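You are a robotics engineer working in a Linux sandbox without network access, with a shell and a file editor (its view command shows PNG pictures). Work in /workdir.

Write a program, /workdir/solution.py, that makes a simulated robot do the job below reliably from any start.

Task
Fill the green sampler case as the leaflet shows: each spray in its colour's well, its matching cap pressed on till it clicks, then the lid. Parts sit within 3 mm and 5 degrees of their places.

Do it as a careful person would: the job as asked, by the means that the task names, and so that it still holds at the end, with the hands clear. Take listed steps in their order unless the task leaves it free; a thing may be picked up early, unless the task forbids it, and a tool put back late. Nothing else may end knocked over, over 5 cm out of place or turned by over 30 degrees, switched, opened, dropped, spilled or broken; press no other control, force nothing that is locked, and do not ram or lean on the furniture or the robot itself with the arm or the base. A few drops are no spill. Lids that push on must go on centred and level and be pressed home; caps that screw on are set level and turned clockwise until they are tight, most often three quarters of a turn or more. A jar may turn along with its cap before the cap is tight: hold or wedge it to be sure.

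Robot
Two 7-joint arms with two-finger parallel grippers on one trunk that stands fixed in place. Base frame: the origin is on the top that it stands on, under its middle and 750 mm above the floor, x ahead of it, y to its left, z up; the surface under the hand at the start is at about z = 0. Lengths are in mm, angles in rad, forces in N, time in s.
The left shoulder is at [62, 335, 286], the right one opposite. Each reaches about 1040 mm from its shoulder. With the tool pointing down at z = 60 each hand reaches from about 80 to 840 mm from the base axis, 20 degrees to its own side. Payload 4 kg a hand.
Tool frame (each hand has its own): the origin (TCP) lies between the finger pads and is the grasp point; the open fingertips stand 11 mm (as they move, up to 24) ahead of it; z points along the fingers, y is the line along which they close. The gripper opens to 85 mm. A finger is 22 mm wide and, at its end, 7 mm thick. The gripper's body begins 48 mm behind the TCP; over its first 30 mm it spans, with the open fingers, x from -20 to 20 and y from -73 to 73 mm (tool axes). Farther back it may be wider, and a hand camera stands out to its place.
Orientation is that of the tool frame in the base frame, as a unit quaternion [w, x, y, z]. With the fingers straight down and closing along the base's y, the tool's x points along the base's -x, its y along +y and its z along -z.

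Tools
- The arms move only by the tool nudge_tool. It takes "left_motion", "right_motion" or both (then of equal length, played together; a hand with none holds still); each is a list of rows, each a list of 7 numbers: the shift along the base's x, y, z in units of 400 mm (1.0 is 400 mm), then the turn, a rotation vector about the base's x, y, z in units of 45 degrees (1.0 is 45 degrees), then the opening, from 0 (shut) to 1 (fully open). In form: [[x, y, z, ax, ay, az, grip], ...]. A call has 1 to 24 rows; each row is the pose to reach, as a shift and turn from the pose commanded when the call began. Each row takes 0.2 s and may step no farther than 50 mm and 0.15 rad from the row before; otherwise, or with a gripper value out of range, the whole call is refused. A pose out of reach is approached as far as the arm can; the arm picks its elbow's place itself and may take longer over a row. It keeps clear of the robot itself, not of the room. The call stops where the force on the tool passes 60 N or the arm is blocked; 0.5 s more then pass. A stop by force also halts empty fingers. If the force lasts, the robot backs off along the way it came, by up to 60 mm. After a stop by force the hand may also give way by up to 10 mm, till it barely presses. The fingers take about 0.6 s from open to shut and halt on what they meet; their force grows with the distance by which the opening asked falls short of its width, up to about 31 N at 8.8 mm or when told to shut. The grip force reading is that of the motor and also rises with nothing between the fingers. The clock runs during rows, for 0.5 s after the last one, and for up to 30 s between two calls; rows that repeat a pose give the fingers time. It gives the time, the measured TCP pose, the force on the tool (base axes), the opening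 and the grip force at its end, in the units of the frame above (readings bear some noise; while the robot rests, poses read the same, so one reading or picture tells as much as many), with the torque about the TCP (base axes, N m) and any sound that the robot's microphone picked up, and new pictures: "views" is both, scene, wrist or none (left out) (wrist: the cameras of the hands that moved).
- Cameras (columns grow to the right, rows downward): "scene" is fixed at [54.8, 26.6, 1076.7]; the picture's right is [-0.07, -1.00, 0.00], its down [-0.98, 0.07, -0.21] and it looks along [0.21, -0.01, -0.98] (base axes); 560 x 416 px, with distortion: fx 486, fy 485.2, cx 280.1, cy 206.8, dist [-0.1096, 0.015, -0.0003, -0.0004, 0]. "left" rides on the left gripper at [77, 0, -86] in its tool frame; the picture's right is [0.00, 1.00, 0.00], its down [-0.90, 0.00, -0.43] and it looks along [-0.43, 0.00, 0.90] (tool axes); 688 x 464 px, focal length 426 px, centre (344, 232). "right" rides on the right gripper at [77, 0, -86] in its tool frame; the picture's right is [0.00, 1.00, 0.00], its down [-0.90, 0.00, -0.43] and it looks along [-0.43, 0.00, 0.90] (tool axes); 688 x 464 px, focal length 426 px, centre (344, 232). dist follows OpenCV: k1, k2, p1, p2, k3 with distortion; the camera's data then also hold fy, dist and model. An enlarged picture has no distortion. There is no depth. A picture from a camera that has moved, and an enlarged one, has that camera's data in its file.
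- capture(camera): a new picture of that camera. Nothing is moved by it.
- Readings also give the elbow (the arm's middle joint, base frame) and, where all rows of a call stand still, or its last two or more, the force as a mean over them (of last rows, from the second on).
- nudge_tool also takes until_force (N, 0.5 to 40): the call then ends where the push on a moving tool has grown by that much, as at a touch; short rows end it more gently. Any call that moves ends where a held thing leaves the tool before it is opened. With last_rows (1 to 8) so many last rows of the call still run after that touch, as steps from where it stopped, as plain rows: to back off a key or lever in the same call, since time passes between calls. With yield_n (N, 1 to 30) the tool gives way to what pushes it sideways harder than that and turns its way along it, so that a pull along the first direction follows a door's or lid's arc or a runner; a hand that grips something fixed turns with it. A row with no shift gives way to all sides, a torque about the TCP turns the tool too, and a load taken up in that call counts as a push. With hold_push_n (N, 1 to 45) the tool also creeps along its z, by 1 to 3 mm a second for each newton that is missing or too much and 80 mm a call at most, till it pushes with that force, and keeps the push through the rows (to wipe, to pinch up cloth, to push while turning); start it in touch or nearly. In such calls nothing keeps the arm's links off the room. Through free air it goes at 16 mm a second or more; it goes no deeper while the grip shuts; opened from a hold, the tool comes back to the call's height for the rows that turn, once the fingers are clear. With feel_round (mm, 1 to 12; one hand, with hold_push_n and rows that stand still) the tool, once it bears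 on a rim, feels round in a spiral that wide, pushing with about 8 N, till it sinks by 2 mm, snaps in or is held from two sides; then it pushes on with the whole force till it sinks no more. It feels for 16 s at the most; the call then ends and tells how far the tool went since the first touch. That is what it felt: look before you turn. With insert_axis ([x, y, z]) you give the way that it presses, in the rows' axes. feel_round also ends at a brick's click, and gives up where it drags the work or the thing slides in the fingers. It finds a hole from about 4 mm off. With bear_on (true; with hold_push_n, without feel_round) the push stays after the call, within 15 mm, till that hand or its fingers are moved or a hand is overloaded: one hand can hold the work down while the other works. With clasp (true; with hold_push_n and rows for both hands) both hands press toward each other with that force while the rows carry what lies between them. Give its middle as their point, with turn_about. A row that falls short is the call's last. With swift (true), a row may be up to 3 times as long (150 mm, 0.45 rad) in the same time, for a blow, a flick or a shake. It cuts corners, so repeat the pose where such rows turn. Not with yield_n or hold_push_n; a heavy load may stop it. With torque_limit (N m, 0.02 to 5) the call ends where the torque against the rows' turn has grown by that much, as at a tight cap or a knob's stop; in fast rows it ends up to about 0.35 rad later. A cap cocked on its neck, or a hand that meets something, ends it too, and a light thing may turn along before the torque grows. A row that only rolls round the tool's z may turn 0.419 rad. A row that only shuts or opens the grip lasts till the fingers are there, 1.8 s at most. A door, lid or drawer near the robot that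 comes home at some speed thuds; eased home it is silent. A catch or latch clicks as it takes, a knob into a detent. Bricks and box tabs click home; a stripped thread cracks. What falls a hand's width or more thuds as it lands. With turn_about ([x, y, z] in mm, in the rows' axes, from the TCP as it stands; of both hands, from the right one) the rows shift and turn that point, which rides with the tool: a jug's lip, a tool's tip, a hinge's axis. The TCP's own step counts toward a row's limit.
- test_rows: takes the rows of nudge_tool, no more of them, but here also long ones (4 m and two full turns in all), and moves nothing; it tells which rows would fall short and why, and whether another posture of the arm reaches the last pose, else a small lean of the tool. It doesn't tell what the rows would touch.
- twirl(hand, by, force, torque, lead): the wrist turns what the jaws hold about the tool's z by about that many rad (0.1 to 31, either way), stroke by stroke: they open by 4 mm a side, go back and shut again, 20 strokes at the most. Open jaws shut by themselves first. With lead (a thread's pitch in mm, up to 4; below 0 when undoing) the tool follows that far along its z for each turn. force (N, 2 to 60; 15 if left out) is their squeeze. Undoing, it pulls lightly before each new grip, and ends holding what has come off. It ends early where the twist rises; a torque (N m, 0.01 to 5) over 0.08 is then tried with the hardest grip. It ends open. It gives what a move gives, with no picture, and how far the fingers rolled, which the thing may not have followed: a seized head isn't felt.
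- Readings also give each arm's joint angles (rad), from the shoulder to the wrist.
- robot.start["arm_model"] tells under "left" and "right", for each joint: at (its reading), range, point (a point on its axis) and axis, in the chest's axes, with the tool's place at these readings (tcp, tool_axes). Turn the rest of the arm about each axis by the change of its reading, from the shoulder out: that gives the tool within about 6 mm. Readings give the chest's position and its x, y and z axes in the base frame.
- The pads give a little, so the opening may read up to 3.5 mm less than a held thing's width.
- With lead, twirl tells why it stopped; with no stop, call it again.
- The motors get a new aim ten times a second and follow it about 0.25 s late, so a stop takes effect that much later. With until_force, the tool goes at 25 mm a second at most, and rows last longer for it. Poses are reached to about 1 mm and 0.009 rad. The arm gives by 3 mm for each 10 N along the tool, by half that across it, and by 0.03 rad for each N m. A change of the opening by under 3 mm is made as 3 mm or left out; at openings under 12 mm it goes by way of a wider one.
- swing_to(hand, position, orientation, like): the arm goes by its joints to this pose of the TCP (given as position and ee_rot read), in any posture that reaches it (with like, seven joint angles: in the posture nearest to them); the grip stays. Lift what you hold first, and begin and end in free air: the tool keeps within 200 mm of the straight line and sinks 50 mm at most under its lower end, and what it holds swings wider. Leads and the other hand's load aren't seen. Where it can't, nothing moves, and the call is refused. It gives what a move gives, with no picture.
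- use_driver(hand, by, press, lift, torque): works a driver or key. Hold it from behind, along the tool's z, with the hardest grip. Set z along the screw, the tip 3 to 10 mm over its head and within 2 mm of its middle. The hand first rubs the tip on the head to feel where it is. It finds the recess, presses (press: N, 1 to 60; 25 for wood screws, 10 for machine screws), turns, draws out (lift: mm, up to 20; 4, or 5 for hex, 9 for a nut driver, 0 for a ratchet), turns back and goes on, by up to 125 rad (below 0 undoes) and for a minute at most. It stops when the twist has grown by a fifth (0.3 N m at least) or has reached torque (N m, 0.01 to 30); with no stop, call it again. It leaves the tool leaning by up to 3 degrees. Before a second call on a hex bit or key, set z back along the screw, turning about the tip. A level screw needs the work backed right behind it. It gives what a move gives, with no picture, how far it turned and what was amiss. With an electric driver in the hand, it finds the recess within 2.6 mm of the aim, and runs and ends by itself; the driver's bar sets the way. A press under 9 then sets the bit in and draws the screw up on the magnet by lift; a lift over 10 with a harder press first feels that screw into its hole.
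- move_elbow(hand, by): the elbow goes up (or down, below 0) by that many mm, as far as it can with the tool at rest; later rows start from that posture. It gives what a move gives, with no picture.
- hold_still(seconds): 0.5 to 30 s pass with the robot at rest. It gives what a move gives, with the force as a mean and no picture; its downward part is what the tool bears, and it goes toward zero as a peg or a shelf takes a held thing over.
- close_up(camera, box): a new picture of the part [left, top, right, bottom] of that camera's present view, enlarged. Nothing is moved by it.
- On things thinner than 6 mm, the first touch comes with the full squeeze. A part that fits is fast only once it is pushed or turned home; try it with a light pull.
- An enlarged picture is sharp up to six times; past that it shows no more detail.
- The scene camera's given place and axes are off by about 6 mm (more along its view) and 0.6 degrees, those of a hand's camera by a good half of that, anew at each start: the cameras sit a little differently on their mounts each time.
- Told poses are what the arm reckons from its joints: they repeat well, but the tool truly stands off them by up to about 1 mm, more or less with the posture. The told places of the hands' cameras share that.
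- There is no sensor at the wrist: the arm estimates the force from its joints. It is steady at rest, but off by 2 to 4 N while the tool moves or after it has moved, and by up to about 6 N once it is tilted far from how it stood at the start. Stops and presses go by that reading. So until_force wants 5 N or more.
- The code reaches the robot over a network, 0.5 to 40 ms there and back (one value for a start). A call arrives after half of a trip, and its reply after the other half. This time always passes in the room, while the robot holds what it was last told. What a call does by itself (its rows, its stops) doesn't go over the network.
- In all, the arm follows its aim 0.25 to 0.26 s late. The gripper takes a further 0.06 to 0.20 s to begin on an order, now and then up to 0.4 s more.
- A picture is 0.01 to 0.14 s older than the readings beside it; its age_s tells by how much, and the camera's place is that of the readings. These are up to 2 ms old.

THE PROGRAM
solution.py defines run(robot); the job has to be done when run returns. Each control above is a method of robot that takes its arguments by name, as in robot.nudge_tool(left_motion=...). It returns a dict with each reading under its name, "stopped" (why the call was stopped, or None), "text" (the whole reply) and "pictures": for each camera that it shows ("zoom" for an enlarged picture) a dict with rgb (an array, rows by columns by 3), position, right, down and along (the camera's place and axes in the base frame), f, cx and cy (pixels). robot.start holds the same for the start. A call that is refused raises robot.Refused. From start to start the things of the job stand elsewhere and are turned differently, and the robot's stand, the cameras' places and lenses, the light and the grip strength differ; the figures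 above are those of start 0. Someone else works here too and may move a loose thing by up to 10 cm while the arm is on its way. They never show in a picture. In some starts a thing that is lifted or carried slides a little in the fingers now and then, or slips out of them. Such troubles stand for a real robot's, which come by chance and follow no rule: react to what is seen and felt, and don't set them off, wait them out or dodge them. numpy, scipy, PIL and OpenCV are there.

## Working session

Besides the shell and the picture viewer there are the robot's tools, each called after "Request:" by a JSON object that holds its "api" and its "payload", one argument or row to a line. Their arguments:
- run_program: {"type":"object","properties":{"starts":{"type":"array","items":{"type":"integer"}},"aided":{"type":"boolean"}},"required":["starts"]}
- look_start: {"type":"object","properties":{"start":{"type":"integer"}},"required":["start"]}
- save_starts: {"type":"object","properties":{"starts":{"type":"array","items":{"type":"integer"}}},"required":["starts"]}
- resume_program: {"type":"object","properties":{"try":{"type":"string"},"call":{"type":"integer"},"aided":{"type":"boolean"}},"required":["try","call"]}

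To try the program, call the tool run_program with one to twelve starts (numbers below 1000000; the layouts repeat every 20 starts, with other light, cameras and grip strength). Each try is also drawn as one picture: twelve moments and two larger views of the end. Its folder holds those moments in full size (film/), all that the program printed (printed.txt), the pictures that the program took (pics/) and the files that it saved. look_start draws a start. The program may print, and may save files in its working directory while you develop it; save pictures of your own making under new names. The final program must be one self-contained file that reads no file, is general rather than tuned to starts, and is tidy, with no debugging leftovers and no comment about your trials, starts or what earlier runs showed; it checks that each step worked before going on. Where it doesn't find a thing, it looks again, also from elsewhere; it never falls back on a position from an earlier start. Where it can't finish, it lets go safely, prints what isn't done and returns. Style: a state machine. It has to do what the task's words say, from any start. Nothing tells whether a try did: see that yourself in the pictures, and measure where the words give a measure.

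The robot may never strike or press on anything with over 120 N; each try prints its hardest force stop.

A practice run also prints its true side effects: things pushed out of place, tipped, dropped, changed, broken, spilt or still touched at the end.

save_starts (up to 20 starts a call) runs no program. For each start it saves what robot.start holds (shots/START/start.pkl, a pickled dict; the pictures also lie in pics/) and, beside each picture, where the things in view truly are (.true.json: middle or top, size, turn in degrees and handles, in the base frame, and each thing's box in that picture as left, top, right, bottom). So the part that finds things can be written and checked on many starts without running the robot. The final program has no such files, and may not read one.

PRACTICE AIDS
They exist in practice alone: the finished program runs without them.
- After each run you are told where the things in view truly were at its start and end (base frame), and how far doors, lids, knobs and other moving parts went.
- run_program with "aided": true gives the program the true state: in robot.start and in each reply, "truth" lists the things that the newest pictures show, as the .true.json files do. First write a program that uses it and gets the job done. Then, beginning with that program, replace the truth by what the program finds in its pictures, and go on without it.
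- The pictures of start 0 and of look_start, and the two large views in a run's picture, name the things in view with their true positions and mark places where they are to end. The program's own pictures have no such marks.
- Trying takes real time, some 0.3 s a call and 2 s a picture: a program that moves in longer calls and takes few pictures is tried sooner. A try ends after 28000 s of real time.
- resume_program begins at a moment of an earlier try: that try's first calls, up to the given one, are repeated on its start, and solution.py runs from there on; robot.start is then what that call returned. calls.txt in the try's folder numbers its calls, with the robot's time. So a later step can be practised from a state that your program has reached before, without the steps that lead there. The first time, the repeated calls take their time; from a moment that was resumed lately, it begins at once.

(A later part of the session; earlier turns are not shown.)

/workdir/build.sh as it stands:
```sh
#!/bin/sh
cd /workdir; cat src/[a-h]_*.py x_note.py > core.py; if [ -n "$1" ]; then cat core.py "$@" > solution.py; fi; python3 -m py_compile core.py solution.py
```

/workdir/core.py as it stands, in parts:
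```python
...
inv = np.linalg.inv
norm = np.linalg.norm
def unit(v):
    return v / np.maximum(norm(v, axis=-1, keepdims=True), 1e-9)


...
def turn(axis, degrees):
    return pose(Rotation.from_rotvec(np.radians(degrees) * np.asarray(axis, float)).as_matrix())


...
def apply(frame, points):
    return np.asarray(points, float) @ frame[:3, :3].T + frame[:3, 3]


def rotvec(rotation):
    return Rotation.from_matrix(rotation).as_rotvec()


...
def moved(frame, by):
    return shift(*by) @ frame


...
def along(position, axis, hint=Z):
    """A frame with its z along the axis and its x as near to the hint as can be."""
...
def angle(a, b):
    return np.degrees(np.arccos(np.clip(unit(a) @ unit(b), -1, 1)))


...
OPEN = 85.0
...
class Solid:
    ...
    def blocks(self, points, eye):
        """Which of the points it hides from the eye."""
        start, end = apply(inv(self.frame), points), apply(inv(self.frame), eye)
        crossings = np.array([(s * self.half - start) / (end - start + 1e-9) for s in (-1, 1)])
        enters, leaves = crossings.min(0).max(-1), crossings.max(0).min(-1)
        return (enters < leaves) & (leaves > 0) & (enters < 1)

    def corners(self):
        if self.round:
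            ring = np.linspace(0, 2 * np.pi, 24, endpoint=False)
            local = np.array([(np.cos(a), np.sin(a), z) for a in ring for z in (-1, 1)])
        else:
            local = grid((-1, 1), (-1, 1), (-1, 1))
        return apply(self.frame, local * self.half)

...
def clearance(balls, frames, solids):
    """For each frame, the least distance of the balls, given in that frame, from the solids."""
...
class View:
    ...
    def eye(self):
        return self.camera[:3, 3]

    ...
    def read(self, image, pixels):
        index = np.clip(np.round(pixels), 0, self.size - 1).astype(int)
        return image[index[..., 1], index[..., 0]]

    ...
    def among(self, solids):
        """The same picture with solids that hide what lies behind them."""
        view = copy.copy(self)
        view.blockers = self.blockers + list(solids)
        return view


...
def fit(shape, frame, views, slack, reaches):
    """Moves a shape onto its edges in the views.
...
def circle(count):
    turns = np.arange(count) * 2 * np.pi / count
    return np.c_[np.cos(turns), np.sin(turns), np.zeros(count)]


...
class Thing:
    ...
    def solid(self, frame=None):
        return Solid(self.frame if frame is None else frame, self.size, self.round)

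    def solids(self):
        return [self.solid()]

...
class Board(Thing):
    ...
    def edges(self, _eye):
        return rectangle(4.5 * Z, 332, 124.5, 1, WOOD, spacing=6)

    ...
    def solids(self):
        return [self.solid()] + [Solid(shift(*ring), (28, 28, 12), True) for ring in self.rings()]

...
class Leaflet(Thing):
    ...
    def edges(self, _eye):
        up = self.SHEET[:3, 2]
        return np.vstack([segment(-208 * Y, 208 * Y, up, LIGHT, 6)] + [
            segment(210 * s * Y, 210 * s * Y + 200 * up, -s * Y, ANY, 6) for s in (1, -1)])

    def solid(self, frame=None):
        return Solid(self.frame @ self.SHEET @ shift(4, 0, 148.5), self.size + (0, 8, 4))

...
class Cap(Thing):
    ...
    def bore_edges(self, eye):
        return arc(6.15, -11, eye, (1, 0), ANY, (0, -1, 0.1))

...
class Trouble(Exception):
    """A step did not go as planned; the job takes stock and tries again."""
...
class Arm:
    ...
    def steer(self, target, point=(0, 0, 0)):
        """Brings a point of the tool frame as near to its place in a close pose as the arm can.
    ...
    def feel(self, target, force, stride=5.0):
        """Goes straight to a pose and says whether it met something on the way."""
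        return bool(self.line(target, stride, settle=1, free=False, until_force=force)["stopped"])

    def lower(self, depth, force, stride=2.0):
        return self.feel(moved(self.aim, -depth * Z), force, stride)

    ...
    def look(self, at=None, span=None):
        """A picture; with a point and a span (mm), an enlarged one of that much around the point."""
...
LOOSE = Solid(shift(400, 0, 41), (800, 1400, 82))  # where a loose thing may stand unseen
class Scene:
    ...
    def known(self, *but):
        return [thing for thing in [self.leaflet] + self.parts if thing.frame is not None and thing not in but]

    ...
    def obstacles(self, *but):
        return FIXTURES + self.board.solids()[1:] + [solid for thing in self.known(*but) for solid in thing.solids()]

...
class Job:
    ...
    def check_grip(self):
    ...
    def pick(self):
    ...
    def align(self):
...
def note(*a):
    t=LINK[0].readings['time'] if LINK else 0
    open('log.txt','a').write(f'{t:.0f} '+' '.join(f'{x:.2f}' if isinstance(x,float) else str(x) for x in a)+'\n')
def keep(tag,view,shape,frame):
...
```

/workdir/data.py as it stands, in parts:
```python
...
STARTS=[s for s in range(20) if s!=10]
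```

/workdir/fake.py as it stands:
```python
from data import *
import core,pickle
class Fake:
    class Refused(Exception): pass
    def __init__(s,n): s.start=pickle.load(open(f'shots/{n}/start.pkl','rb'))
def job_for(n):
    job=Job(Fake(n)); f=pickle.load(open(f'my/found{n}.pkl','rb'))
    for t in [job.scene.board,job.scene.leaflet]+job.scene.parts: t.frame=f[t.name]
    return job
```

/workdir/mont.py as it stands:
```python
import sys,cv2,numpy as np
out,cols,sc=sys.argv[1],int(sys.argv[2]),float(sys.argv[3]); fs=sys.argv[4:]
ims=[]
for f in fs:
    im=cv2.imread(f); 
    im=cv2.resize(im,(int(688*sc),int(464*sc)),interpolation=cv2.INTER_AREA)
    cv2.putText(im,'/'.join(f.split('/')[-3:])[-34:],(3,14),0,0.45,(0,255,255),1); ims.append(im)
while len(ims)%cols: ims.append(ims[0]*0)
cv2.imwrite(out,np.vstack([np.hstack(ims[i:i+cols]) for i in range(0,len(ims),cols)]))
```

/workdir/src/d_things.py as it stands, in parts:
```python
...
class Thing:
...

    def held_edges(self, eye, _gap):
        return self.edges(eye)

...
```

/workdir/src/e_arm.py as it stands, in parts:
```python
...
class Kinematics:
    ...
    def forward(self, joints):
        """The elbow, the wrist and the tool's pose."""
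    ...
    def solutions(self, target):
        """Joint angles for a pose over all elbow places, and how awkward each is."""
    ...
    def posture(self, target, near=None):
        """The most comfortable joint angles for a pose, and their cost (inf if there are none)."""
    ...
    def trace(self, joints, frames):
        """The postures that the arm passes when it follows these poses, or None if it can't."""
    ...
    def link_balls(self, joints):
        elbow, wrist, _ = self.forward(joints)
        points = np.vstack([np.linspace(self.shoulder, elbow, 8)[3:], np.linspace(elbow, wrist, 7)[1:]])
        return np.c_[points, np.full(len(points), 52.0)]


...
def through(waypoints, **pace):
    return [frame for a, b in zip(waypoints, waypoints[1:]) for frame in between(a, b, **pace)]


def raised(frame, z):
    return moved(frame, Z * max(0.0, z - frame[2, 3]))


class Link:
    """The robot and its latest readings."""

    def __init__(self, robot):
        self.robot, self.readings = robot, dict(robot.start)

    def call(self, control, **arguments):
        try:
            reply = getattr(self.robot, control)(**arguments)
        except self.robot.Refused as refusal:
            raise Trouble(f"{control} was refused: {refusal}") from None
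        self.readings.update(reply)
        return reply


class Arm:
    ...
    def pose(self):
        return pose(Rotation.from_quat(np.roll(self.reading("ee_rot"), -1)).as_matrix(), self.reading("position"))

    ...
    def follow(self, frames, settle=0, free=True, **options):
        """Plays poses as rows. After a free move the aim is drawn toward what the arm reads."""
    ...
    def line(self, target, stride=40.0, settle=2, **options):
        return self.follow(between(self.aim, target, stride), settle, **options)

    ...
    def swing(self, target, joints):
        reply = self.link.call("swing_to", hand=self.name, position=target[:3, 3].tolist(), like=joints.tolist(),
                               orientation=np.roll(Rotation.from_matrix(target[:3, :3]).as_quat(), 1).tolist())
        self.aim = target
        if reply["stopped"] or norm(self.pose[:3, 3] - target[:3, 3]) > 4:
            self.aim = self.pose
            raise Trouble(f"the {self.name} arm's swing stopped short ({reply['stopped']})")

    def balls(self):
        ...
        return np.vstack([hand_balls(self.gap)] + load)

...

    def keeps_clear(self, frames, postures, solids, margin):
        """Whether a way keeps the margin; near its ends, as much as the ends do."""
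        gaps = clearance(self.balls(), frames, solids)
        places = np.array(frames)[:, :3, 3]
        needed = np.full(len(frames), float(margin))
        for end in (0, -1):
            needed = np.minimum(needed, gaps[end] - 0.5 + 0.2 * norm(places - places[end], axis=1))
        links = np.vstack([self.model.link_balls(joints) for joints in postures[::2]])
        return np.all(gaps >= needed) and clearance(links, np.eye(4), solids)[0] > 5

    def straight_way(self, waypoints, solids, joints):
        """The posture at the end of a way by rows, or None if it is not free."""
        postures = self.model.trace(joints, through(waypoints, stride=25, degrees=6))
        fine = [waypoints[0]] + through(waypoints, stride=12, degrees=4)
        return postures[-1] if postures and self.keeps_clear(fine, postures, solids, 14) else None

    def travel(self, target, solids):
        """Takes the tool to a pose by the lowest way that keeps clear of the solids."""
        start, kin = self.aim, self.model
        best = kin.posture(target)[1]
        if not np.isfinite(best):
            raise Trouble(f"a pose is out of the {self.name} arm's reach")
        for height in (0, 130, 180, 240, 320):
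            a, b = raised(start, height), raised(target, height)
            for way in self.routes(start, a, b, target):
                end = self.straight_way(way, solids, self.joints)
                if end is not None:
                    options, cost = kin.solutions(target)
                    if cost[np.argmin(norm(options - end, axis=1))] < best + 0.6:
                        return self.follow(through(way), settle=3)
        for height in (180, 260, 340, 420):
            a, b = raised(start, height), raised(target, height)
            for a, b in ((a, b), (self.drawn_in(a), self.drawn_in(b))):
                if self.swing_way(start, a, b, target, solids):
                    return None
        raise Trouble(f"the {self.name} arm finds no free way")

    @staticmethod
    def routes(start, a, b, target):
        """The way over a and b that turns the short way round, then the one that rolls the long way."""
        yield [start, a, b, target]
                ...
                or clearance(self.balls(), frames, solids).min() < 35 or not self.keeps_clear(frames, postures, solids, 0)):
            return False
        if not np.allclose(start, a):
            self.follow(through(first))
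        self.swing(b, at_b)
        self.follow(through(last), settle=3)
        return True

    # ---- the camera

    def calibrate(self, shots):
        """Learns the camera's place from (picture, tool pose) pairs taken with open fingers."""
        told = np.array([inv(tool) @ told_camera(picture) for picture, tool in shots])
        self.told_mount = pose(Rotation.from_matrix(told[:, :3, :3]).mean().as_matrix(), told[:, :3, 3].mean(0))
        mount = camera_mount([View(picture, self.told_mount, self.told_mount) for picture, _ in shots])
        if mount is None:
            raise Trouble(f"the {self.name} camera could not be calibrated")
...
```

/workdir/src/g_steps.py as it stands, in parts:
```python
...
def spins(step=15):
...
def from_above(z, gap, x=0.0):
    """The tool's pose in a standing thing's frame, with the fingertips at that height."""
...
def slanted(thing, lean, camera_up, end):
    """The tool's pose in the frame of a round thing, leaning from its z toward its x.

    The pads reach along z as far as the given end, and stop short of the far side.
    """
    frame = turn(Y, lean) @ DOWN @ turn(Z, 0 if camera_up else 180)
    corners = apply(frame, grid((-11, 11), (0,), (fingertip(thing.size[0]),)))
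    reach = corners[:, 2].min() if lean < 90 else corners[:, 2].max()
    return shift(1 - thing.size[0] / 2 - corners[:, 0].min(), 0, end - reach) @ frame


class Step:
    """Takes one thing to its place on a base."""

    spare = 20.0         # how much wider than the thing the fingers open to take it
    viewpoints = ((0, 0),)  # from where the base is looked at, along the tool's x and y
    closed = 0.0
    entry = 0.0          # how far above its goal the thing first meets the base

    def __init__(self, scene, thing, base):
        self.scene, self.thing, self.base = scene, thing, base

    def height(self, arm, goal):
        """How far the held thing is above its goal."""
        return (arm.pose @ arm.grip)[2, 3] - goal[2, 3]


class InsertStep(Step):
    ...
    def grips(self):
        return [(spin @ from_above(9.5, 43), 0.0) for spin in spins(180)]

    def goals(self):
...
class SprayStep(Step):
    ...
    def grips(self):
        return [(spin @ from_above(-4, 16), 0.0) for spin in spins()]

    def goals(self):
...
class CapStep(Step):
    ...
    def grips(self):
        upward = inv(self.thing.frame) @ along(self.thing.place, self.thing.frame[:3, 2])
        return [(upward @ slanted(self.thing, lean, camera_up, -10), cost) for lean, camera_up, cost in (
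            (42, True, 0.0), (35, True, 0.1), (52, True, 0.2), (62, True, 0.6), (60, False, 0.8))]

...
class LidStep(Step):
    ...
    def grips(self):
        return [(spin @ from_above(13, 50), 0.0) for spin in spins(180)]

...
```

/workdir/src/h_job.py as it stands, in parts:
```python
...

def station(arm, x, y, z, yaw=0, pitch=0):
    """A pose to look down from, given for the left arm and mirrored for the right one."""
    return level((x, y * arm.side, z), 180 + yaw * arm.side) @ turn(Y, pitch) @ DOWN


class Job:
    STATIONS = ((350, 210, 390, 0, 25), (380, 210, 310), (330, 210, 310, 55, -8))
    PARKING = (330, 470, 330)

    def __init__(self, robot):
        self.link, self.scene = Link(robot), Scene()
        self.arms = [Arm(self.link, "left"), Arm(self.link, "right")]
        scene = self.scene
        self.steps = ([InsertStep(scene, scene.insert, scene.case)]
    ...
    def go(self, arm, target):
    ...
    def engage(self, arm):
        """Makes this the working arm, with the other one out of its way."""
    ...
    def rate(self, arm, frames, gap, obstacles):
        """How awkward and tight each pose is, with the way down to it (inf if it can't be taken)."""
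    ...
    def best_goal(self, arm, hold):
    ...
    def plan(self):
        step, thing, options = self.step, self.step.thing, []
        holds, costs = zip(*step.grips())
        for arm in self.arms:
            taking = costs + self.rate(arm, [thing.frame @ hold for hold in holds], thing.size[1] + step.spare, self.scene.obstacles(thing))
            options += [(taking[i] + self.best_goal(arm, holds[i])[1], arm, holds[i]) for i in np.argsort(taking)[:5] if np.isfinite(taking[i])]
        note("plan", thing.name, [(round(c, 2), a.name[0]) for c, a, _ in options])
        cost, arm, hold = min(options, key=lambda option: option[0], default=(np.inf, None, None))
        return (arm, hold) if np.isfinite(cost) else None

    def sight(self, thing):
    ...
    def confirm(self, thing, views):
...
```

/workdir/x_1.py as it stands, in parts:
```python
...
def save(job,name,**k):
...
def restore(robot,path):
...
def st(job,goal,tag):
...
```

```bash
cd /workdir; python3 - <<'E'
def sub(f,a,b,n=1):
    s=open(f).read(); assert s.count(a)>=1,(f,a); open(f,'w').write(s.replace(a,b) if n==0 else s.replace(a,b,n))
f='src/g_steps.py'
sub(f,'turn(Z, 0 if camera_up else 180)','turn(Z, 180 if camera_up else 0)')
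sub(f,'''class Step:''','''def around(thing, hold):
    """The equal holds on a round thing: from above if it lies, from all sides if it stands."""
    if thing.lies():
        return [inv(thing.frame) @ along(thing.place, thing.frame[:3, 2]) @ hold]
    return [spin @ hold for spin in spins()]


class Step:''')
sub(f,'[(spin @ from_above(9.5, 43), 0.0) for spin in spins(180)]','[([spin @ from_above(9.5, 43) for spin in spins(180)], 0.0)]')
sub(f,'[(spin @ from_above(13, 50), 0.0) for spin in spins(180)]','[([spin @ from_above(13, 50) for spin in spins(180)], 0.0)]')
sub(f,'''        return [(spin @ from_above(-4, 16), 0.0) for spin in spins()]''','''        leaning = [(slanted(self.thing, lean, up, -4), lean / 30) for lean in (15, 30, 45) for up in (True, False)]
        return [(around(self.thing, hold), cost) for hold, cost in [(from_above(-4, 16), 0.0)] + leaning]''')
sub(f,'''        upward = inv(self.thing.frame) @ along(self.thing.place, self.thing.frame[:3, 2])
        return [(upward @ slanted(self.thing, lean, camera_up, -10), cost)''','''        return [(around(self.thing, slanted(self.thing, lean, camera_up, -10)), cost)''')
f='src/d_things.py'
sub(f,'''    def held_edges(self, eye, _gap):''','''    def lies(self):
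        return abs(self.frame[2, 2]) < 0.7

    def held_edges(self, eye, _gap):''')
f='src/h_job.py'
s=open(f).read(); i=s.index('        holds, costs = zip'); j=s.index('        note("plan"')
s=s[:i]+'''        for arm, (holds, cost) in itertools.product(self.arms, step.grips()):
            taking = self.rate(arm, [thing.frame @ hold for hold in holds], thing.size[1] + step.spare, self.scene.obstacles(thing))
            if np.isfinite(taking.min()):
                hold = holds[np.argmin(taking)]
                options.append((cost + taking.min() + self.best_goal(arm, hold)[1] + 0.3 * (arm is not self.arm), arm, hold))
'''+s[j:]
s=s.replace('[(round(c, 2), a.name[0]) for c, a, _ in options]','[f"{c:.1f}{a.name[0]}{angle(-h[:3,2],Z):.0f}" for c, a, h in options]')
open(f,'w').write(s)
E
./build.sh x_1.py x_3.py; cat > t_plan.py <<'E'
from fake import *
import sys,time
core.note=lambda *a:None
for n in [int(a) for a in sys.argv[1:]] or STARTS:
    job=job_for(n); sc=job.scene; line=f'{n}:'; t0=time.time()
    for a in job.arms: job.link.readings[a.name+'_position']=[330,470*a.side,330]
    for step in job.steps:
        job.step=step; th=step.thing; out=[]
        for flip in ((0,180) if isinstance(th,Cap) else (0,)):
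            th.frame=th.frame@turn(X,flip); p=job.plan()
            out.append('--' if p is None else f'{p[0].name[0]}{angle(-p[1][:3,2],Z):.0f}'+('d' if p[1][2,0]>.01 else ''))
        line+=' '+'/'.join(out); th.frame=step.goals()[0]
    print(line,round(time.time()-t0),flush=True)
E
OMP_NUM_THREADS=1 python3 t_plan.py
```

```text
0: l0 l15 l30 l15 l30 l15 l52/-- r42/-- l62/l60d --/r35 --/l42 l0 21
1: l0 r0 r0 l15 r0 r0 r62/-- --/r42 --/-- --/-- r42/-- l0 18
2: l0 r0 l30 l15 l30 l15 l62/-- --/-- --/-- l42/l60d --/-- r0 17
3: l0 r0 r0 l15 r0 r0 --/-- --/-- r35/r35 l42/r35 l62/-- r0 18
4: l0 r0 l15 l15 r0 r0 r42/-- --/r35 --/r60d l42/r62 --/r35 r0 19
5: l0 r0 r0 l15d r0 r0 r62/-- --/-- --/r35 l42/-- --/-- r0 16
6: l0 l15 l30 l0 l30 l15 r52/l60d l62/r42 --/r42 l42/r62 --/r42 r0 19
7: l0 r0 l15 l15 l15 l15 l42/-- l42/-- --/-- --/r42 l62/l52 r0 19
8: l0 r0 r0 l15 r0 r0 r52/r52 --/-- l42/-- l42/-- --/l52 r0 20
9: l0 l15 l30 l15d l30 l15 l52/-- --/r35 --/-- r35/r35 l42/-- l0 20
11: l0 r0 r0 l15 r0 r0 --/-- r62/-- --/-- --/r42 l62/l60d l0 19
12: l0 r0 l15 l15 l15 l15 l42/r52 l42/-- --/l62 r62/-- --/-- r0 19
13: l0 r0 l30 l15 l30d l15d l42/-- --/-- --/l42 --/l42 r42/-- r0 20
14: l0 r0 l15 l15 l30 l15 l62/r42 --/-- --/-- --/-- --/l52 r0 20
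15: l0 r0 r0 l15d r0 r0 r52/-- --/-- r62/-- r62/-- l42/-- r0 19
16: l0 r0 l30 l15 r0 r0 l52/r42 l42/-- --/-- --/r35 --/-- r0 19
17: l0 l15d l30 l0 r0 l15 r42/r62 --/r42 l42/-- --/r42 l35/r35 r0 21
18: l0 r0 l30 l15 l30 l15 l42/-- l42/r42 l42/-- --/l52 r42/r35 r0 21
19: l0 r0 r0 l15 r0 l15 l52/r35 --/-- r62/r35 --/-- l42/r42 r0 20
```

Request:
{"api": "run_program", "payload": {
  "starts": [0]
}}

```text
start 0: the program ran to its end; ended at 276 s after 161 calls; force stops 0; side effects: none; picture: runs/015_start0/film.png
truly, at the start (base frame, mm): sampler case middle [284.0, 73.0, 25.0], turned -162.0 degrees; foam insert middle [469.0, 359.0, 32.0], turned -129.0 degrees; sampler lid middle [417.0, -188.0, 44.0], turned -90.0 degrees; yellow sample spray middle [275.0, 202.0, 44.0], turned -90.0 degrees; pink sample spray middle [274.0, 346.0, 44.0], turned -90.0 degrees; purple sample spray middle [275.0, 154.0, 44.0], turned -90.0 degrees; blue sample spray middle [274.0, 298.0, 44.0], turned -90.0 degrees; orange sample spray middle [275.0, 250.0, 44.0], turned -90.0 degrees; yellow spray cap middle [361.0, -80.0, 18.0], turned -169.0 degrees; pink spray cap middle [226.0, -283.0, 18.0], turned 167.0 degrees; purple spray cap middle [175.0, -137.0, 8.0], turned -166.0 degrees; blue spray cap middle [364.0, -289.0, 18.0], turned -174.0 degrees; orange spray cap middle [177.0, -55.0, 9.0], turned 172.0 degrees; sampler leaflet middle [622.0, 0.0, 133.0], turned -87.0 degrees; sampler kit board middle [333.0, 46.0, 11.0], turned -90.0 degrees
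truly, at the end (base frame, mm): sampler case middle [280.0, 71.0, 25.0], turned -162.0 degrees; foam insert middle [280.0, 71.0, 35.0], turned -162.0 degrees; sampler lid middle [417.0, -188.0, 44.0], turned -90.0 degrees; yellow sample spray middle [340.0, 91.0, 67.0], turned -150.0 degrees; pink sample spray middle [309.0, 81.0, 67.0], turned 76.0 degrees; purple sample spray middle [279.0, 70.0, 67.0], turned -158.0 degrees; blue sample spray middle [249.0, 60.0, 67.0], turned 105.0 degrees; orange sample spray middle [218.0, 50.0, 67.0], turned 160.0 degrees; yellow spray cap middle [359.0, -80.0, 17.0], turned -170.0 degrees; pink spray cap middle [224.0, -282.0, 17.0], turned 168.0 degrees; purple spray cap middle [175.0, -137.0, 8.0], turned -166.0 degrees; blue spray cap middle [362.0, -289.0, 17.0], turned -174.0 degrees; sampler kit board middle [333.0, 46.0, 11.0], turned -90.0 degrees; sampler leaflet middle [622.0, 0.0, 133.0], turned -87.0 degrees
```

```bash
cd /workdir/runs/015_start0; grep -v seek log.txt | tail -n +14; tail -2 calls.txt | cut -c1-200
```

```text
83 grip 0.97 231 [-0.01 -0.01 -0.    0.05 -0.05  0.01] 28.00
86 final 1.41 [-2.78 -1.32 -0.03 -0.05  0.01  0.23]
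86 plan yellow spray ['1.3l0', '1.2l15', '1.2l15', '1.5l30', '1.6l30', '2.0l45', '2.2l45', '1.3r0', '1.9r15', '1.8r15', '2.5r30', '2.5r30', '3.1r45', '3.1r45']
95 see yellow spray 1.48 [ 0.12 -0.04 -0.74  0.93 -0.26 -0.22]
99 see yellow spray 1.08 [-0.11  0.22 -0.46 -0.    0.28  0.2 ]
102 closed 16.00 31.2 [-1.  -0.3  2.3]
104 grip 0.94 159 [-0.17  0.35  0.03  0.74 -0.57 -0.43] 16.00
108 see insert 1.36 [ 0.62  0.38 -0.17 -0.08 -0.58 -0.07]
110 grip 0.96 159 [ 0.08 -0.02 -0.07 -0.04  0.03  0.02] 16.00
112 grip 0.96 160 [ 0.01  0.02 -0.01 -0.07  0.01  0.04] 16.00
112 exact off [-0.15 -0.05 29.81  0.15  0.04 -0.01] F [-0.7  0.3  1.5] [-0.01  0.    0.11] None
115 entered off [-0.45  0.25 20.31  0.15  0.04 -0.01] F [-1.3  0.2  1.9] [-0.12 -0.11  0.07] None
118 down off [-0.35  0.05 -1.39  0.15  0.04 -0.01] F [-0.8  0.8  3.1] [-0.13  0.02  0.09] stopped in row 1
118 grip 0.79 160 [-0.05  0.    0.06 -0.1   0.05  0.06] 16.00
120 final 1.26 [-0.44  0.14 -1.18  0.14  0.35 -0.04]
120 plan pink spray ['1.4l15', '1.4l15', '1.4l30', '1.6l30', '1.9l45', '2.5l45', '2.4r15', '2.2r15', '3.0r30', '2.9r30', '4.0r45', '4.1r45']
131 see pink spray 1.46 [-0.15 -1.37 -0.68 -0.86  0.51  0.43]
136 see pink spray 1.51 [-0.55 -0.36  0.02 -0.2   0.31 -0.05]
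137 closed 15.50 31.2 [1.7 0.3 0. ]
139 grip 0.90 166 [-0.28  0.06  0.15 -0.21 -0.1   0.27] 15.50
149 see insert 1.36 [-0.6   0.12  0.18  0.13  0.29  0.03]
151 grip 0.91 166 [-0.04 -0.03  0.11  0.07  0.21 -0.09] 15.50
153 grip 0.90 166 [ 0.01 -0.02  0.    0.01 -0.08 -0.01] 15.50
154 exact off [ 0.15  0.31 29.68  0.22  0.2   0.12] F [-1.5  0.2  1.7] [-0.31  0.04  0.03] None
156 entered off [-0.25  0.41 19.78  0.22  0.2   0.12] F [-0.1  1.9  3.5] [-0.44  0.28 -0.06] None
160 down off [ 0.01  0.22 -2.32  0.35 -0.14  0.02] F [-1.   1.8  3.4] [-0.47  0.21  0.1 ] stopped in row 1
160 grip 0.77 166 [-0.07 -0.06  0.02  0.07 -0.46 -0.09] 15.50
162 final 1.34 [-0.3   0.36 -1.1  -0.   -0.05 -0.06]
162 plan purple spray ['1.1l0', '0.8l15', '0.9l15', '1.3l30', '1.6l30', '1.9l45', '2.6l45', '1.3r0', '1.7r15', '1.7r15', '2.2r30', '2.2r30', '5.0r45', '5.4r45']
169 see purple spray 1.42 [ 0.35 -0.53 -0.5   1.24 -0.04 -0.34]
174 see purple spray 1.47 [-0.27  0.67 -0.51  0.18  0.26  0.31]
175 closed 15.50 31.0 [0.1 0.2 1.4]
177 grip 0.99 148 [ 0.02 -0.33  0.08 -0.23  0.24  0.13] 15.50
181 see insert 1.38 [-1.24 -0.82  0.29 -0.21  0.05 -0.14]
183 grip 0.97 150 [ 0.01  0.01  0.    0.02 -0.01 -0.01] 15.50
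186 grip 0.98 150 [-0.   -0.01  0.01  0.06 -0.   -0.03] 15.50
188 exact off [-0.22  0.06 29.56 -0.24 -0.27 -0.08] F [ 0.  -0.5  2.1] [0.   0.18 0.22] None
191 entered off [ 0.48 -0.14 20.36 -0.24 -0.27 -0.08] F [0.  0.6 2.5] [-0.15  0.21  0.14] None
194 down off [-0.12 -0.24 -1.74 -0.24 -0.27 -0.08] F [-0.6  0.8  1.9] [0.07 0.13 0.05] stopped in row 1
194 grip 0.78 153 [-0.03 -0.06 -0.03  0.11 -0.19 -0.07] 15.50
196 final 1.21 [-0.07 -0.09 -1.37  0.09 -0.   -0.02]
196 plan blue spray ['1.4l15', '1.4l15', '1.4l30', '2.0l30', '2.0l45', '2.5l45', '1.6r0', '2.0r15', '2.0r15', '3.0r30', '3.0r30', '4.5r45', '4.5r45']
206 see blue spray 1.50 [-0.03 -0.13 -0.34 -0.64  0.67  0.48]
211 see blue spray 1.56 [-0.66 -0.46 -0.67 -0.03  0.11 -0.01]
215 closed 15.50 30.6 [ 0.7 -0.1  1. ]
217 grip 0.97 151 [ 0.21  0.31  0.08 -0.06 -0.02  0.04] 15.50
225 see insert 1.34 [-0.41 -0.36 -0.16  0.24 -0.06 -0.1 ]
227 grip 0.96 152 [-0.01  0.02  0.06 -0.04  0.07  0.03] 15.50
229 grip 0.93 151 [-0.03  0.02  0.04 -0.03  0.01  0.02] 15.50
232 exact off [ 0.88  0.21 29.68 -0.36  0.35  0.08] F [-0.9  0.3  0.5] [ 0.16 -0.1   0.14] None
234 entered off [ 0.58  0.21 19.58 -0.36  0.35  0.08] F [-0.5  0.4  1.2] [-0.06  0.06  0.31] None
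237 down off [ 0.88  0.21 -0.92 -0.36  0.35  0.08] F [-0.5  0.5  2.7] [-0.3   0.1   0.26] stopped in row 1
237 grip 0.79 151 [ 0.09 -0.02 -0.16 -0.03 -0.35  0.02] 15.50
240 final 1.33 [ 0.77  0.3  -0.77 -0.   -0.    0.09]
240 plan orange spray ['1.1l15', '1.1l15', '1.5l30', '1.9l30', '2.0l45', '2.5l45', '1.4r0', '1.9r15', '1.8r15', '2.7r30', '2.9r30', 'infr45', '3.4r45']
248 see orange spray 1.47 [ 0.17 -0.14 -0.25  0.3   0.66 -0.04]
253 see orange spray 1.56 [-0.68 -0.05 -0.56  0.12  0.14 -0.09]
254 closed 15.50 30.7 [ 0.3 -0.7  1.5]
256 grip 0.92 153 [-0.37 -0.09  0.68 -0.21  0.45  0.13] 15.50
261 see insert 1.35 [-0.04  0.17  0.18 -0.14  0.04  0.04]
263 grip 0.97 152 [ 0.32  0.01 -0.49  0.02 -0.29 -0.01] 15.50
266 grip 0.95 151 [ 0.02  0.01 -0.01 -0.03 -0.01  0.02] 15.50
268 exact off [ 0.13  0.1  30.12 -0.33  0.03  0.02] F [-1.5  0.3  1.2] [ 0.03 -0.17  0.07] None
271 entered off [ 0.23 -0.4  19.92 -0.33  0.03  0.02] F [-0.2 -0.4  1. ] [0.13 0.06 0.26] None
273 down off [ 0.23 -0.3  -1.38 -0.33  0.03  0.02] F [-0.8  1.   3. ] [-0.09  0.18  0.14] stopped in row 1
273 grip 0.80 152 [-0.   -0.03  0.02  0.06  0.06 -0.04] 15.50
276 final 1.20 [-0.15 -0.39 -1.41  0.03  0.01  0.1 ]
276 SAVED sprays
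160 276.3 s nudge_tool
161 276.3 s close_up
```

```bash
cd /workdir; cat >> src/h_job.py <<'E'

    def view_from(self, thing, directions, distance=210.0):
        """Takes a camera to one of the directions from a thing that has a free sight of it."""
        aims = [along(thing.place + distance * way, -way) @ turn(Z, roll - 90) for way in directions for roll in range(0, 360, 30)]
        free = [aim for aim in aims if not any(solid.blocks(thing.solid().corners(), aim[:3, 3]).any()
                                               for other in self.scene.known(thing) for solid in other.solids())]
        options = []
        for arm in self.arms:
            frames = [aim @ inv(arm.mount) for aim in free or aims]
            costs = self.rate(arm, frames, OPEN, self.scene.obstacles() + [LOOSE]) + 0.3 * (arm is not self.arm)
            costs += [angle(frame[:3, 2], -Z) / 40 for frame in frames]
            options.append((costs.min(), arm, frames[np.argmin(costs)]))
        cost, arm, frame = min(options, key=lambda option: option[0])
        if not np.isfinite(cost):
            raise Trouble(f"the {thing.name} can't be looked at")
        self.engage(arm)
        self.go(arm, frame)
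        return self.sight(thing)

    def find_open_end(self, cap):
        axis = cap.frame[:3, 2]
        view = self.view_from(cap, [unit(Z + s * axis) for s in (1, -1)] if cap.lies() else [unit(Z + 0.3 * way) for way in circle(4)])
        self.confirm(cap, [view])
        facing = cap.frame if cap.frame[:3, 2] @ (view.eye - cap.place) < 0 else cap.frame @ turn(X, 180)
        res = []
        for frame in (facing, facing @ turn(X, 180)):
            frame, share, n = fit(cap.edges, frame, [view], cap.slack, (1, 0.6, 0.4))
            res.append((frame, share))
        _, bore, n = fit(cap.bore_edges, res[0][0], [view], (0.2, 0.2, 0.2, 0.1, 0.1, 0.1), (0.6, 0.4))
        note("open end", cap.name, res[0][1], res[1][1], "bore", bore, n)
        keep("end", view, lambda eye: np.vstack([cap.edges(eye), cap.bore_edges(eye)]), res[0][0])
        cap.frame = res[0][0] if bore > 0.5 else res[1][0]
E
cat > x_4.py <<'E'
def run(robot):
    job,d=restore(robot,'/workdir/runs/015_start0/sprays.pkl')
    for step in job.steps[6:11]:
        job.step=step; job.find_open_end(step.thing); job.plan()
    save(job,'ends')
E
./build.sh x_1.py x_4.py
```

```text
(no output)
```

Request:
{"api": "resume_program", "payload": {
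  "try": "015_start0",
  "call": 161
}}

```text
start 0: the program crashed; ended at 290 s after 5 calls; force stops 0; side effects: none; picture: runs/016_start0/film.png
truly, at the start (base frame, mm): sampler case middle [284.0, 73.0, 25.0], turned -162.0 degrees; foam insert middle [469.0, 359.0, 32.0], turned -129.0 degrees; sampler lid middle [417.0, -188.0, 44.0], turned -90.0 degrees; yellow sample spray middle [275.0, 202.0, 44.0], turned -90.0 degrees; pink sample spray middle [274.0, 346.0, 44.0], turned -90.0 degrees; purple sample spray middle [275.0, 154.0, 44.0], turned -90.0 degrees; blue sample spray middle [274.0, 298.0, 44.0], turned -90.0 degrees; orange sample spray middle [275.0, 250.0, 44.0], turned -90.0 degrees; yellow spray cap middle [361.0, -80.0, 18.0], turned -169.0 degrees; pink spray cap middle [226.0, -283.0, 18.0], turned 167.0 degrees; purple spray cap middle [175.0, -137.0, 8.0], turned -166.0 degrees; blue spray cap middle [364.0, -289.0, 18.0], turned -174.0 degrees; orange spray cap middle [177.0, -55.0, 9.0], turned 172.0 degrees; sampler leaflet middle [622.0, 0.0, 133.0], turned -87.0 degrees; sampler kit board middle [333.0, 46.0, 11.0], turned -90.0 degrees
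truly, at the end (base frame, mm): sampler case middle [280.0, 71.0, 25.0], turned -162.0 degrees; foam insert middle [280.0, 71.0, 35.0], turned -162.0 degrees; sampler lid middle [417.0, -188.0, 44.0], turned -90.0 degrees; orange sample spray middle [218.0, 50.0, 67.0], turned 160.0 degrees; pink spray cap middle [224.0, -282.0, 17.0], turned 168.0 degrees; purple spray cap middle [175.0, -137.0, 8.0], turned -166.0 degrees; blue spray cap middle [362.0, -289.0, 17.0], turned -174.0 degrees; orange spray cap middle [177.0, -55.0, 9.0], turned 172.0 degrees; sampler kit board middle [333.0, 46.0, 11.0], turned -90.0 degrees; sampler leaflet middle [622.0, 0.0, 133.0], turned -87.0 degrees
Traceback (most recent call last):
  File "solution.py", line 1507, in run
    job.step=step; job.find_open_end(step.thing); job.plan()
                   ~~~~~~~~~~~~~~~~~^^^^^^^^^^^^
  File "solution.py", line 1450, in find_open_end
    view = self.view_from(cap, [unit(Z + s * axis) for s in (1, -1)] if cap.lies() else [unit(Z + 0.3 * way) for way in circle(4)])
  File "solution.py", line 1445, in view_from
    self.go(arm, frame)
    ~~~~~~~^^^^^^^^^^^^
  File "solution.py", line 1319, in go
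    arm.travel(target, self.world(arm))
    ~~~~~~~~~~^^^^^^^^^^^^^^^^^^^^^^^^^
  File "solution.py", line 1076, in travel
    raise Trouble(f"the {self.name} arm finds no free way")
<run_path>.Trouble: the left arm finds no free way
```

```bash
cd /workdir; python3 - <<'E'
f='src/e_arm.py'
s=open(f).read(); i=s.index('    def keeps_clear('); j=s.index('    # ---- the camera')
s=s[:i]+'''    def keeps_clear(self, frames, postures, solids, margin):
        """Whether a way keeps the margin; near its ends, as much as the ends do."""
        gaps = clearance(self.balls(), frames, solids)
        places = np.array(frames)[:, :3, 3]
        needed = np.full(len(frames), float(margin))
        for end in (0, -1):
            needed = np.minimum(needed, gaps[end] - 1 + 0.2 * norm(places - places[end], axis=1))
        links = np.vstack([self.model.link_balls(joints) for joints in postures[::2]])
        return np.all(gaps >= needed) and clearance(links, np.eye(4), solids)[0] > 5

    def straight_way(self, waypoints, solids, joints):
        """The posture at the end of a way by rows, or None if it is not free."""
        postures = self.model.trace(joints, through(waypoints, stride=25, degrees=6))
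        fine = [waypoints[0]] + through(waypoints, stride=12, degrees=4)
        return postures[-1] if postures and self.keeps_clear(fine, postures, solids, 14) else None

    def travel(self, target, solids):
        """Takes the tool to a pose: by rows over the lowest free way, else by its joints."""
        start, model = self.aim, self.model
        options, costs = model.solutions(target)
        if not np.isfinite(costs.min()):
            raise Trouble(f"a pose is out of the {self.name} arm's reach")
        for height in (0, 130, 180, 240, 320):
            for way in self.routes(start, raised(start, height), raised(target, height), target):
                end = self.straight_way(way, solids, self.joints)
                if end is not None and costs[np.argmin(norm(options - end, axis=1))] < costs.min() + 0.6:
                    return self.follow(through(way), settle=3)
        exits = self.lifts(start, self.joints, solids)
        entries = self.lifts(target, model.posture(target, self.joints)[0], solids)
        hubs = [model.posture(station(self, 380, 250, z, yaw))[0] for z in (330, 480) for yaw in (0, 100, -100)]
        for via in [[]] + [[hub] for hub in hubs]:
            for (a, at_a), (b, at_b) in sorted(itertools.product(exits, entries), key=lambda ends: ends[0][0][2, 3] + ends[1][0][2, 3]):
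                legs = [self.swings(p, q, solids) for p, q in zip([at_a] + via, via + [at_b])]
                if all(legs):
                    self.line(a, settle=0)
                    for joints in sum(legs, [])[:-1]:
                        self.swing(model.forward(joints)[2], joints)
                    self.swing(b, at_b)
                    return self.line(target, settle=3)
        raise Trouble(f"the {self.name} arm finds no free way")

    @staticmethod
    def routes(start, a, b, target):
        """The way over a and b that turns the short way round, then the one that rolls the long way."""
        yield [start, a, b, target]
        spin = rotvec(b[:3, :3] @ a[:3, :3].T)
        if abs(spin[2]) > 1.5:
            middle = pose(Rotation.from_rotvec(spin / 2).as_matrix() @ a[:3, :3], (a[:3, 3] + b[:3, 3]) / 2)
            yield [start, a, middle @ turn(Z, 180), b, target]

    def lifts(self, frame, joints, solids):
        """Poses in free air that rows reach from this one, with their postures."""
        middle = unit((380, 250 * self.side, 330) - frame[:3, 3])
        poses = [moved(frame, by) for by in (0 * Z, 40 * Z, 100 * Z, 180 * Z, 100 * middle, 200 * middle)]
        reached = [(end, self.straight_way([frame, end], solids, joints)) for end in poses
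                   if clearance(self.balls(), end, solids)[0] > 40]
        return [(end, posture) for end, posture in reached if posture is not None]

    def swings(self, start, end, solids):
        """The postures at which to stop on a way by the joints; none if that way is not free."""
        postures = np.linspace(start, end, 3 + int(np.abs(end - start).max() / 0.06))
        frames = np.array([self.model.forward(joints)[2] for joints in postures])
        if clearance(self.balls(), frames, solids).min() < 35 or not self.keeps_clear(frames, postures, solids, 0):
            return []
        places = frames[:, :3, 3]
        chord = np.linspace(places[0], places[-1], len(places))
        if norm(places - chord, axis=1).max() < 120 and places[:, 2].min() > chord[:, 2].min() - 30:
            return [end]
        halves = [self.swings(start, (start + end) / 2, solids), self.swings((start + end) / 2, end, solids)]
        return halves[0] + halves[1] if all(halves) else []

'''+s[j:]
h=open('src/h_job.py').read(); i=h.index('def station'); j=h.index('class Job'); st=h[i:j]
open('src/h_job.py','w').write(h[:i]+h[j:])
s=s.replace('class Link:',st+'class Link:')
open(f,'w').write(s)
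E
./build.sh x_1.py x_4.py
```

```text
(no output)
```

Request:
{"api": "resume_program", "payload": {
  "try": "015_start0",
  "call": 161
}}

```text
start 0: the program ran to its end; ended at 332 s after 21 calls; force stops 0; side effects: none; picture: runs/017_start0/film.png
truly, at the start (base frame, mm): sampler case middle [284.0, 73.0, 25.0], turned -162.0 degrees; foam insert middle [469.0, 359.0, 32.0], turned -129.0 degrees; sampler lid middle [417.0, -188.0, 44.0], turned -90.0 degrees; yellow sample spray middle [275.0, 202.0, 44.0], turned -90.0 degrees; pink sample spray middle [274.0, 346.0, 44.0], turned -90.0 degrees; purple sample spray middle [275.0, 154.0, 44.0], turned -90.0 degrees; blue sample spray middle [274.0, 298.0, 44.0], turned -90.0 degrees; orange sample spray middle [275.0, 250.0, 44.0], turned -90.0 degrees; yellow spray cap middle [361.0, -80.0, 18.0], turned -169.0 degrees; pink spray cap middle [226.0, -283.0, 18.0], turned 167.0 degrees; purple spray cap middle [175.0, -137.0, 8.0], turned -166.0 degrees; blue spray cap middle [364.0, -289.0, 18.0], turned -174.0 degrees; orange spray cap middle [177.0, -55.0, 9.0], turned 172.0 degrees; sampler leaflet middle [622.0, 0.0, 133.0], turned -87.0 degrees; sampler kit board middle [333.0, 46.0, 11.0], turned -90.0 degrees
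truly, at the end (base frame, mm): sampler case middle [280.0, 71.0, 25.0], turned -162.0 degrees; foam insert middle [280.0, 71.0, 35.0], turned -162.0 degrees; sampler lid middle [417.0, -188.0, 44.0], turned -90.0 degrees; yellow sample spray middle [340.0, 91.0, 67.0], turned -150.0 degrees; pink sample spray middle [309.0, 81.0, 67.0], turned 76.0 degrees; purple sample spray middle [279.0, 70.0, 67.0], turned -158.0 degrees; blue sample spray middle [249.0, 60.0, 67.0], turned 105.0 degrees; orange sample spray middle [218.0, 50.0, 67.0], turned 160.0 degrees; yellow spray cap middle [359.0, -80.0, 17.0], turned -170.0 degrees; pink spray cap middle [224.0, -282.0, 17.0], turned 168.0 degrees; purple spray cap middle [175.0, -137.0, 8.0], turned -166.0 degrees; blue spray cap middle [362.0, -289.0, 17.0], turned -174.0 degrees; orange spray cap middle [177.0, -55.0, 9.0], turned 172.0 degrees; sampler kit board middle [333.0, 46.0, 11.0], turned -90.0 degrees; sampler leaflet middle [622.0, 0.0, 133.0], turned -87.0 degrees
```

```bash
cd /workdir/runs/017_start0; cat log.txt; tail -n +162 calls.txt | tr '\n' ';'; python3 ../../mont.py ../../my/m.png 3 0.8 k*.jpg
```

```text
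286 see yellow cap 1.30 [-2.01 -0.22 -0.47  0.2   0.03  0.86]
286 open end yellow cap 1.00 1.00 bore 0.28 43
286 plan yellow cap ['1.6l42', '1.3l52', '1.6l62', '2.1l60', '1.6r42', '1.7r52', '2.2r62', '2.4r60']
290 see pink cap 1.29 [-1.15  1.97 -0.51  0.22 -0.05 -0.5 ]
290 open end pink cap 1.00 1.00 bore 0.93 43
290 plan pink cap []
296 see purple cap 1.31 [-0.14  0.58 -0.64  0.19  0.05  0.31]
296 open end purple cap 1.00 1.00 bore 1.00 43
296 plan purple cap ['2.7l62', '2.1l60']
314 see blue cap 1.23 [-1.41 -0.36 -0.27 -0.1  -0.01 -3.62]
314 open end blue cap 0.92 0.93 bore 0.28 43
314 plan blue cap ['1.4r42', '1.5r35', 'infr52', 'infr62', 'infr60']
332 see orange cap 1.23 [-0.06 -0.36 -0.48 -0.01 -0.04 -0.84]
332 open end orange cap 0.98 0.98 bore 0.35 43
332 plan orange cap ['0.6l42', '0.7l35', '0.8l52', 'infl62', '2.3l60', '1.1r42', '1.2r35', 'infr52', 'infr62', 'infr60']
332 SAVED ends
162 282.0 s nudge_tool;163 285.6 s nudge_tool;164 285.6 s close_up;165 289.6 s nudge_tool;166 289.6 s close_up;167 291.0 s nudge_tool;168 294.2 s swing_to;169 295.9 s nudge_tool;170 295.9 s close_up;171 298.1 s nudge_tool;172 308.5 s swing_to;173 310.3 s nudge_tool;174 314.2 s nudge_tool;175 314.2 s close_up;176 315.9 s nudge_tool;177 320.4 s swing_to;178 321.7 s nudge_tool;179 322.7 s nudge_tool;180 330.6 s swing_to;181 332.3 s nudge_tool;182 332.3 s close_up;
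```

View /workdir/my/m.png

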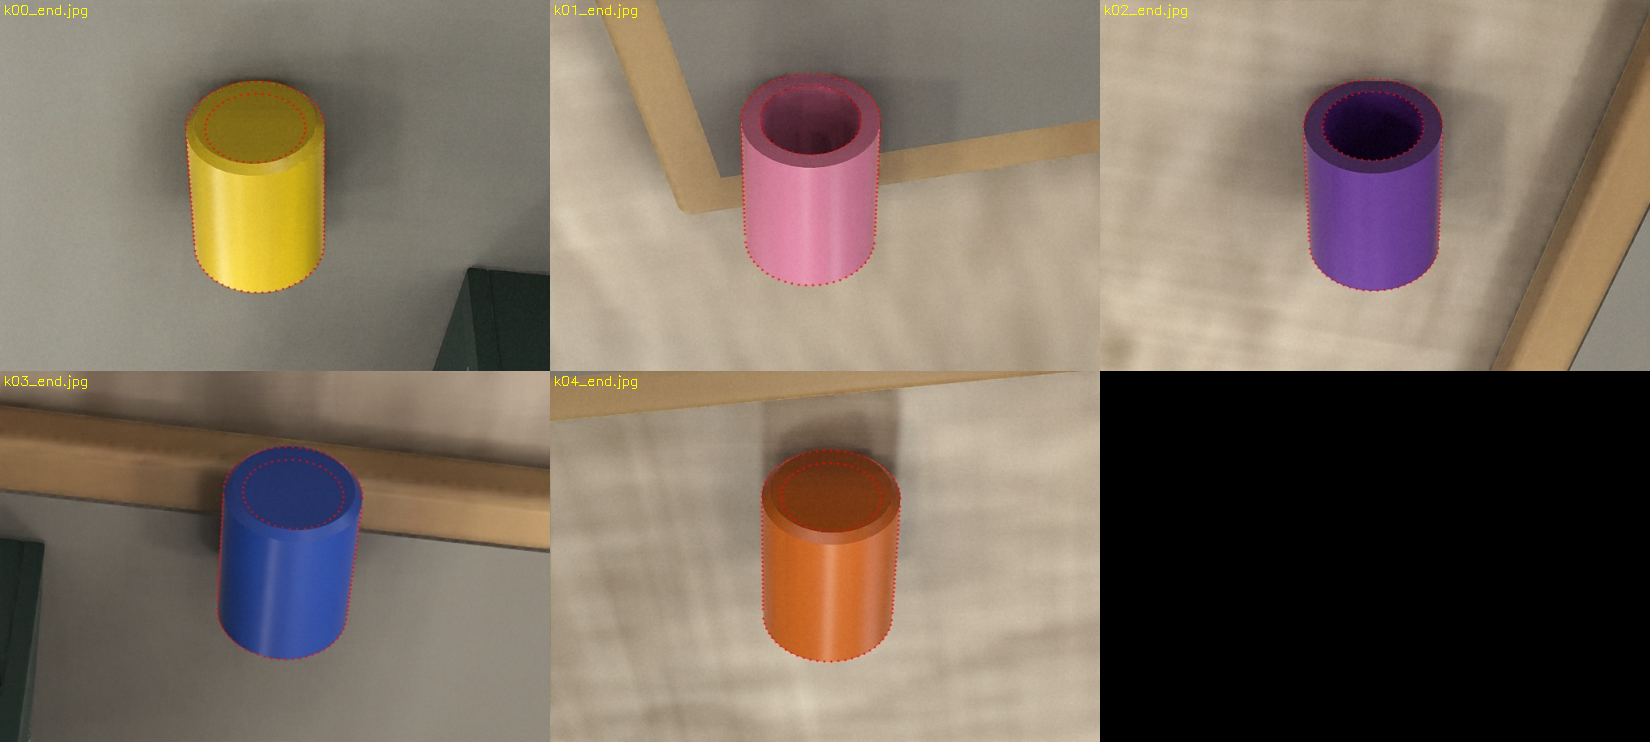

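```bash
cd /workdir; cat > x_5.py <<'E'
def run(robot):
    job,d=restore(robot,'/workdir/runs/017_start0/ends.pkl')
    step=job.step=job.steps[10]; job.pick(); goal=job.align(); arm=job.arm
    note('tool',arm.pose[:3,3],arm.pose[:3,2])
    t=moved(goal,(step.entry+5)*Z)@inv(arm.grip)
    arm.feel(t,8); job.check_grip()
    v=job.sight(step.base).among([step.thing.solid(arm.pose@arm.grip)]); on=inv(step.base.frame)@goal; job.confirm(step.base,[v]); keep('base',v,step.base.edges,step.base.frame); goal=step.base.frame@on
    t=moved(goal,(step.entry+3)*Z)@inv(arm.grip); arm.steer(t,apply(arm.grip,-11*Z)); st(job,goal,'exact')
    save(job,'over',goal=goal)
    for i in range(12):
        hit=arm.lower(2,8,1); st(job,goal,'down')
        if hit: break
    keep('end',arm.look(goal[:3,3],60),step.thing.edges,arm.pose@arm.grip)
    print(job.link.readings['text'])
E
./build.sh x_1.py x_5.py
```

```text
(no output)
```

Request:
{"api": "resume_program", "payload": {
  "try": "017_start0",
  "call": 182
}}

```text
start 0: the program crashed; ended at 363 s after 13 calls; force stops 0; side effects: ds cap4 is still touched; picture: runs/018_start0/film.png
truly, at the start (base frame, mm): sampler case middle [284.0, 73.0, 25.0], turned -162.0 degrees; foam insert middle [469.0, 359.0, 32.0], turned -129.0 degrees; sampler lid middle [417.0, -188.0, 44.0], turned -90.0 degrees; yellow sample spray middle [275.0, 202.0, 44.0], turned -90.0 degrees; pink sample spray middle [274.0, 346.0, 44.0], turned -90.0 degrees; purple sample spray middle [275.0, 154.0, 44.0], turned -90.0 degrees; blue sample spray middle [274.0, 298.0, 44.0], turned -90.0 degrees; orange sample spray middle [275.0, 250.0, 44.0], turned -90.0 degrees; yellow spray cap middle [361.0, -80.0, 18.0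], turned -169.0 degrees; pink spray cap middle [226.0, -283.0, 18.0], turned 167.0 degrees; purple spray cap middle [175.0, -137.0, 8.0], turned -166.0 degrees; blue spray cap middle [364.0, -289.0, 18.0], turned -174.0 degrees; orange spray cap middle [177.0, -55.0, 9.0], turned 172.0 degrees; sampler leaflet middle [622.0, 0.0, 133.0], turned -87.0 degrees; sampler kit board middle [333.0, 46.0, 11.0], turned -90.0 degrees
truly, at the end (base frame, mm): sampler case middle [280.0, 71.0, 25.0], turned -162.0 degrees; foam insert middle [280.0, 71.0, 35.0], turned -162.0 degrees; sampler lid middle [417.0, -188.0, 44.0], turned -90.0 degrees; yellow sample spray middle [340.0, 91.0, 67.0], turned -150.0 degrees; pink sample spray middle [309.0, 81.0, 67.0], turned 76.0 degrees; purple sample spray middle [279.0, 70.0, 67.0], turned -158.0 degrees; blue sample spray middle [249.0, 60.0, 67.0], turned 105.0 degrees; orange sample spray middle [218.0, 50.0, 67.0], turned 160.0 degrees; yellow spray cap middle [359.0, -80.0, 17.0], turned -170.0 degrees; pink spray cap middle [224.0, -282.0, 17.0], turned 168.0 degrees; purple spray cap middle [175.0, -137.0, 8.0], turned -166.0 degrees; blue spray cap middle [362.0, -289.0, 17.0], turned -174.0 degrees; sampler kit board middle [333.0, 46.0, 11.0], turned -90.0 degrees; sampler leaflet middle [622.0, 0.0, 133.0], turned -87.0 degrees
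Traceback (most recent call last):
  File "solution.py", line 1507, in run
    step=job.step=job.steps[10]; job.pick(); goal=job.align(); arm=job.arm
                                                  ~~~~~~~~~^^
  File "solution.py", line 1427, in align
    self.go(arm, arm.hover(goal @ inv(arm.grip), self.world(arm)))
    ~~~~~~~^^^^^^^^^^^^^^^^^^^^^^^^^^^^^^^^^^^^^^^^^^^^^^^^^^^^^^^
  File "solution.py", line 1320, in go
    arm.travel(target, self.world(arm))
    ~~~~~~~~~~^^^^^^^^^^^^^^^^^^^^^^^^^
  File "solution.py", line 1085, in travel
    raise Trouble(f"the {self.name} arm finds no free way")
<run_path>.Trouble: the left arm finds no free way
```

```bash
cd /workdir/runs/018_start0; cat log.txt; tail -n +183 calls.txt | tr '\n' ';'; python3 ../../mont.py ../../my/m.png 3 0.8 k*.jpg
```

```text
332 plan orange cap ['0.6l42', '0.7l35', '0.8l52', 'infl62', '2.3l60', '1.1r42', '1.2r35', 'infr52', 'infr62', 'infr60']
347 see orange cap 1.52 [-0.27 -0.18 -0.11 -0.   -0.03  0.05]
352 see orange cap 1.45 [-0.4   0.23 -0.42  0.    0.01  0.14]
354 closed 16.80 30.4 [ 1.7 -0.3  1.5]
356 grip 0.82 57 [-2.39 -0.4   4.66  0.01  1.86 -0.01] 16.80
363 see orange spray 1.49 [ 0.33  0.91  0.95  0.31 -0.08  0.04]
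183 335.2 s nudge_tool;184 345.2 s swing_to;185 346.6 s nudge_tool;186 346.6 s close_up;187 347.8 s nudge_tool;188 352.5 s nudge_tool;189 352.5 s close_up;190 353.8 s nudge_tool;191 356.1 s nudge_tool;192 356.1 s close_up;193 361.9 s nudge_tool;194 362.6 s nudge_tool;195 362.6 s close_up;
```

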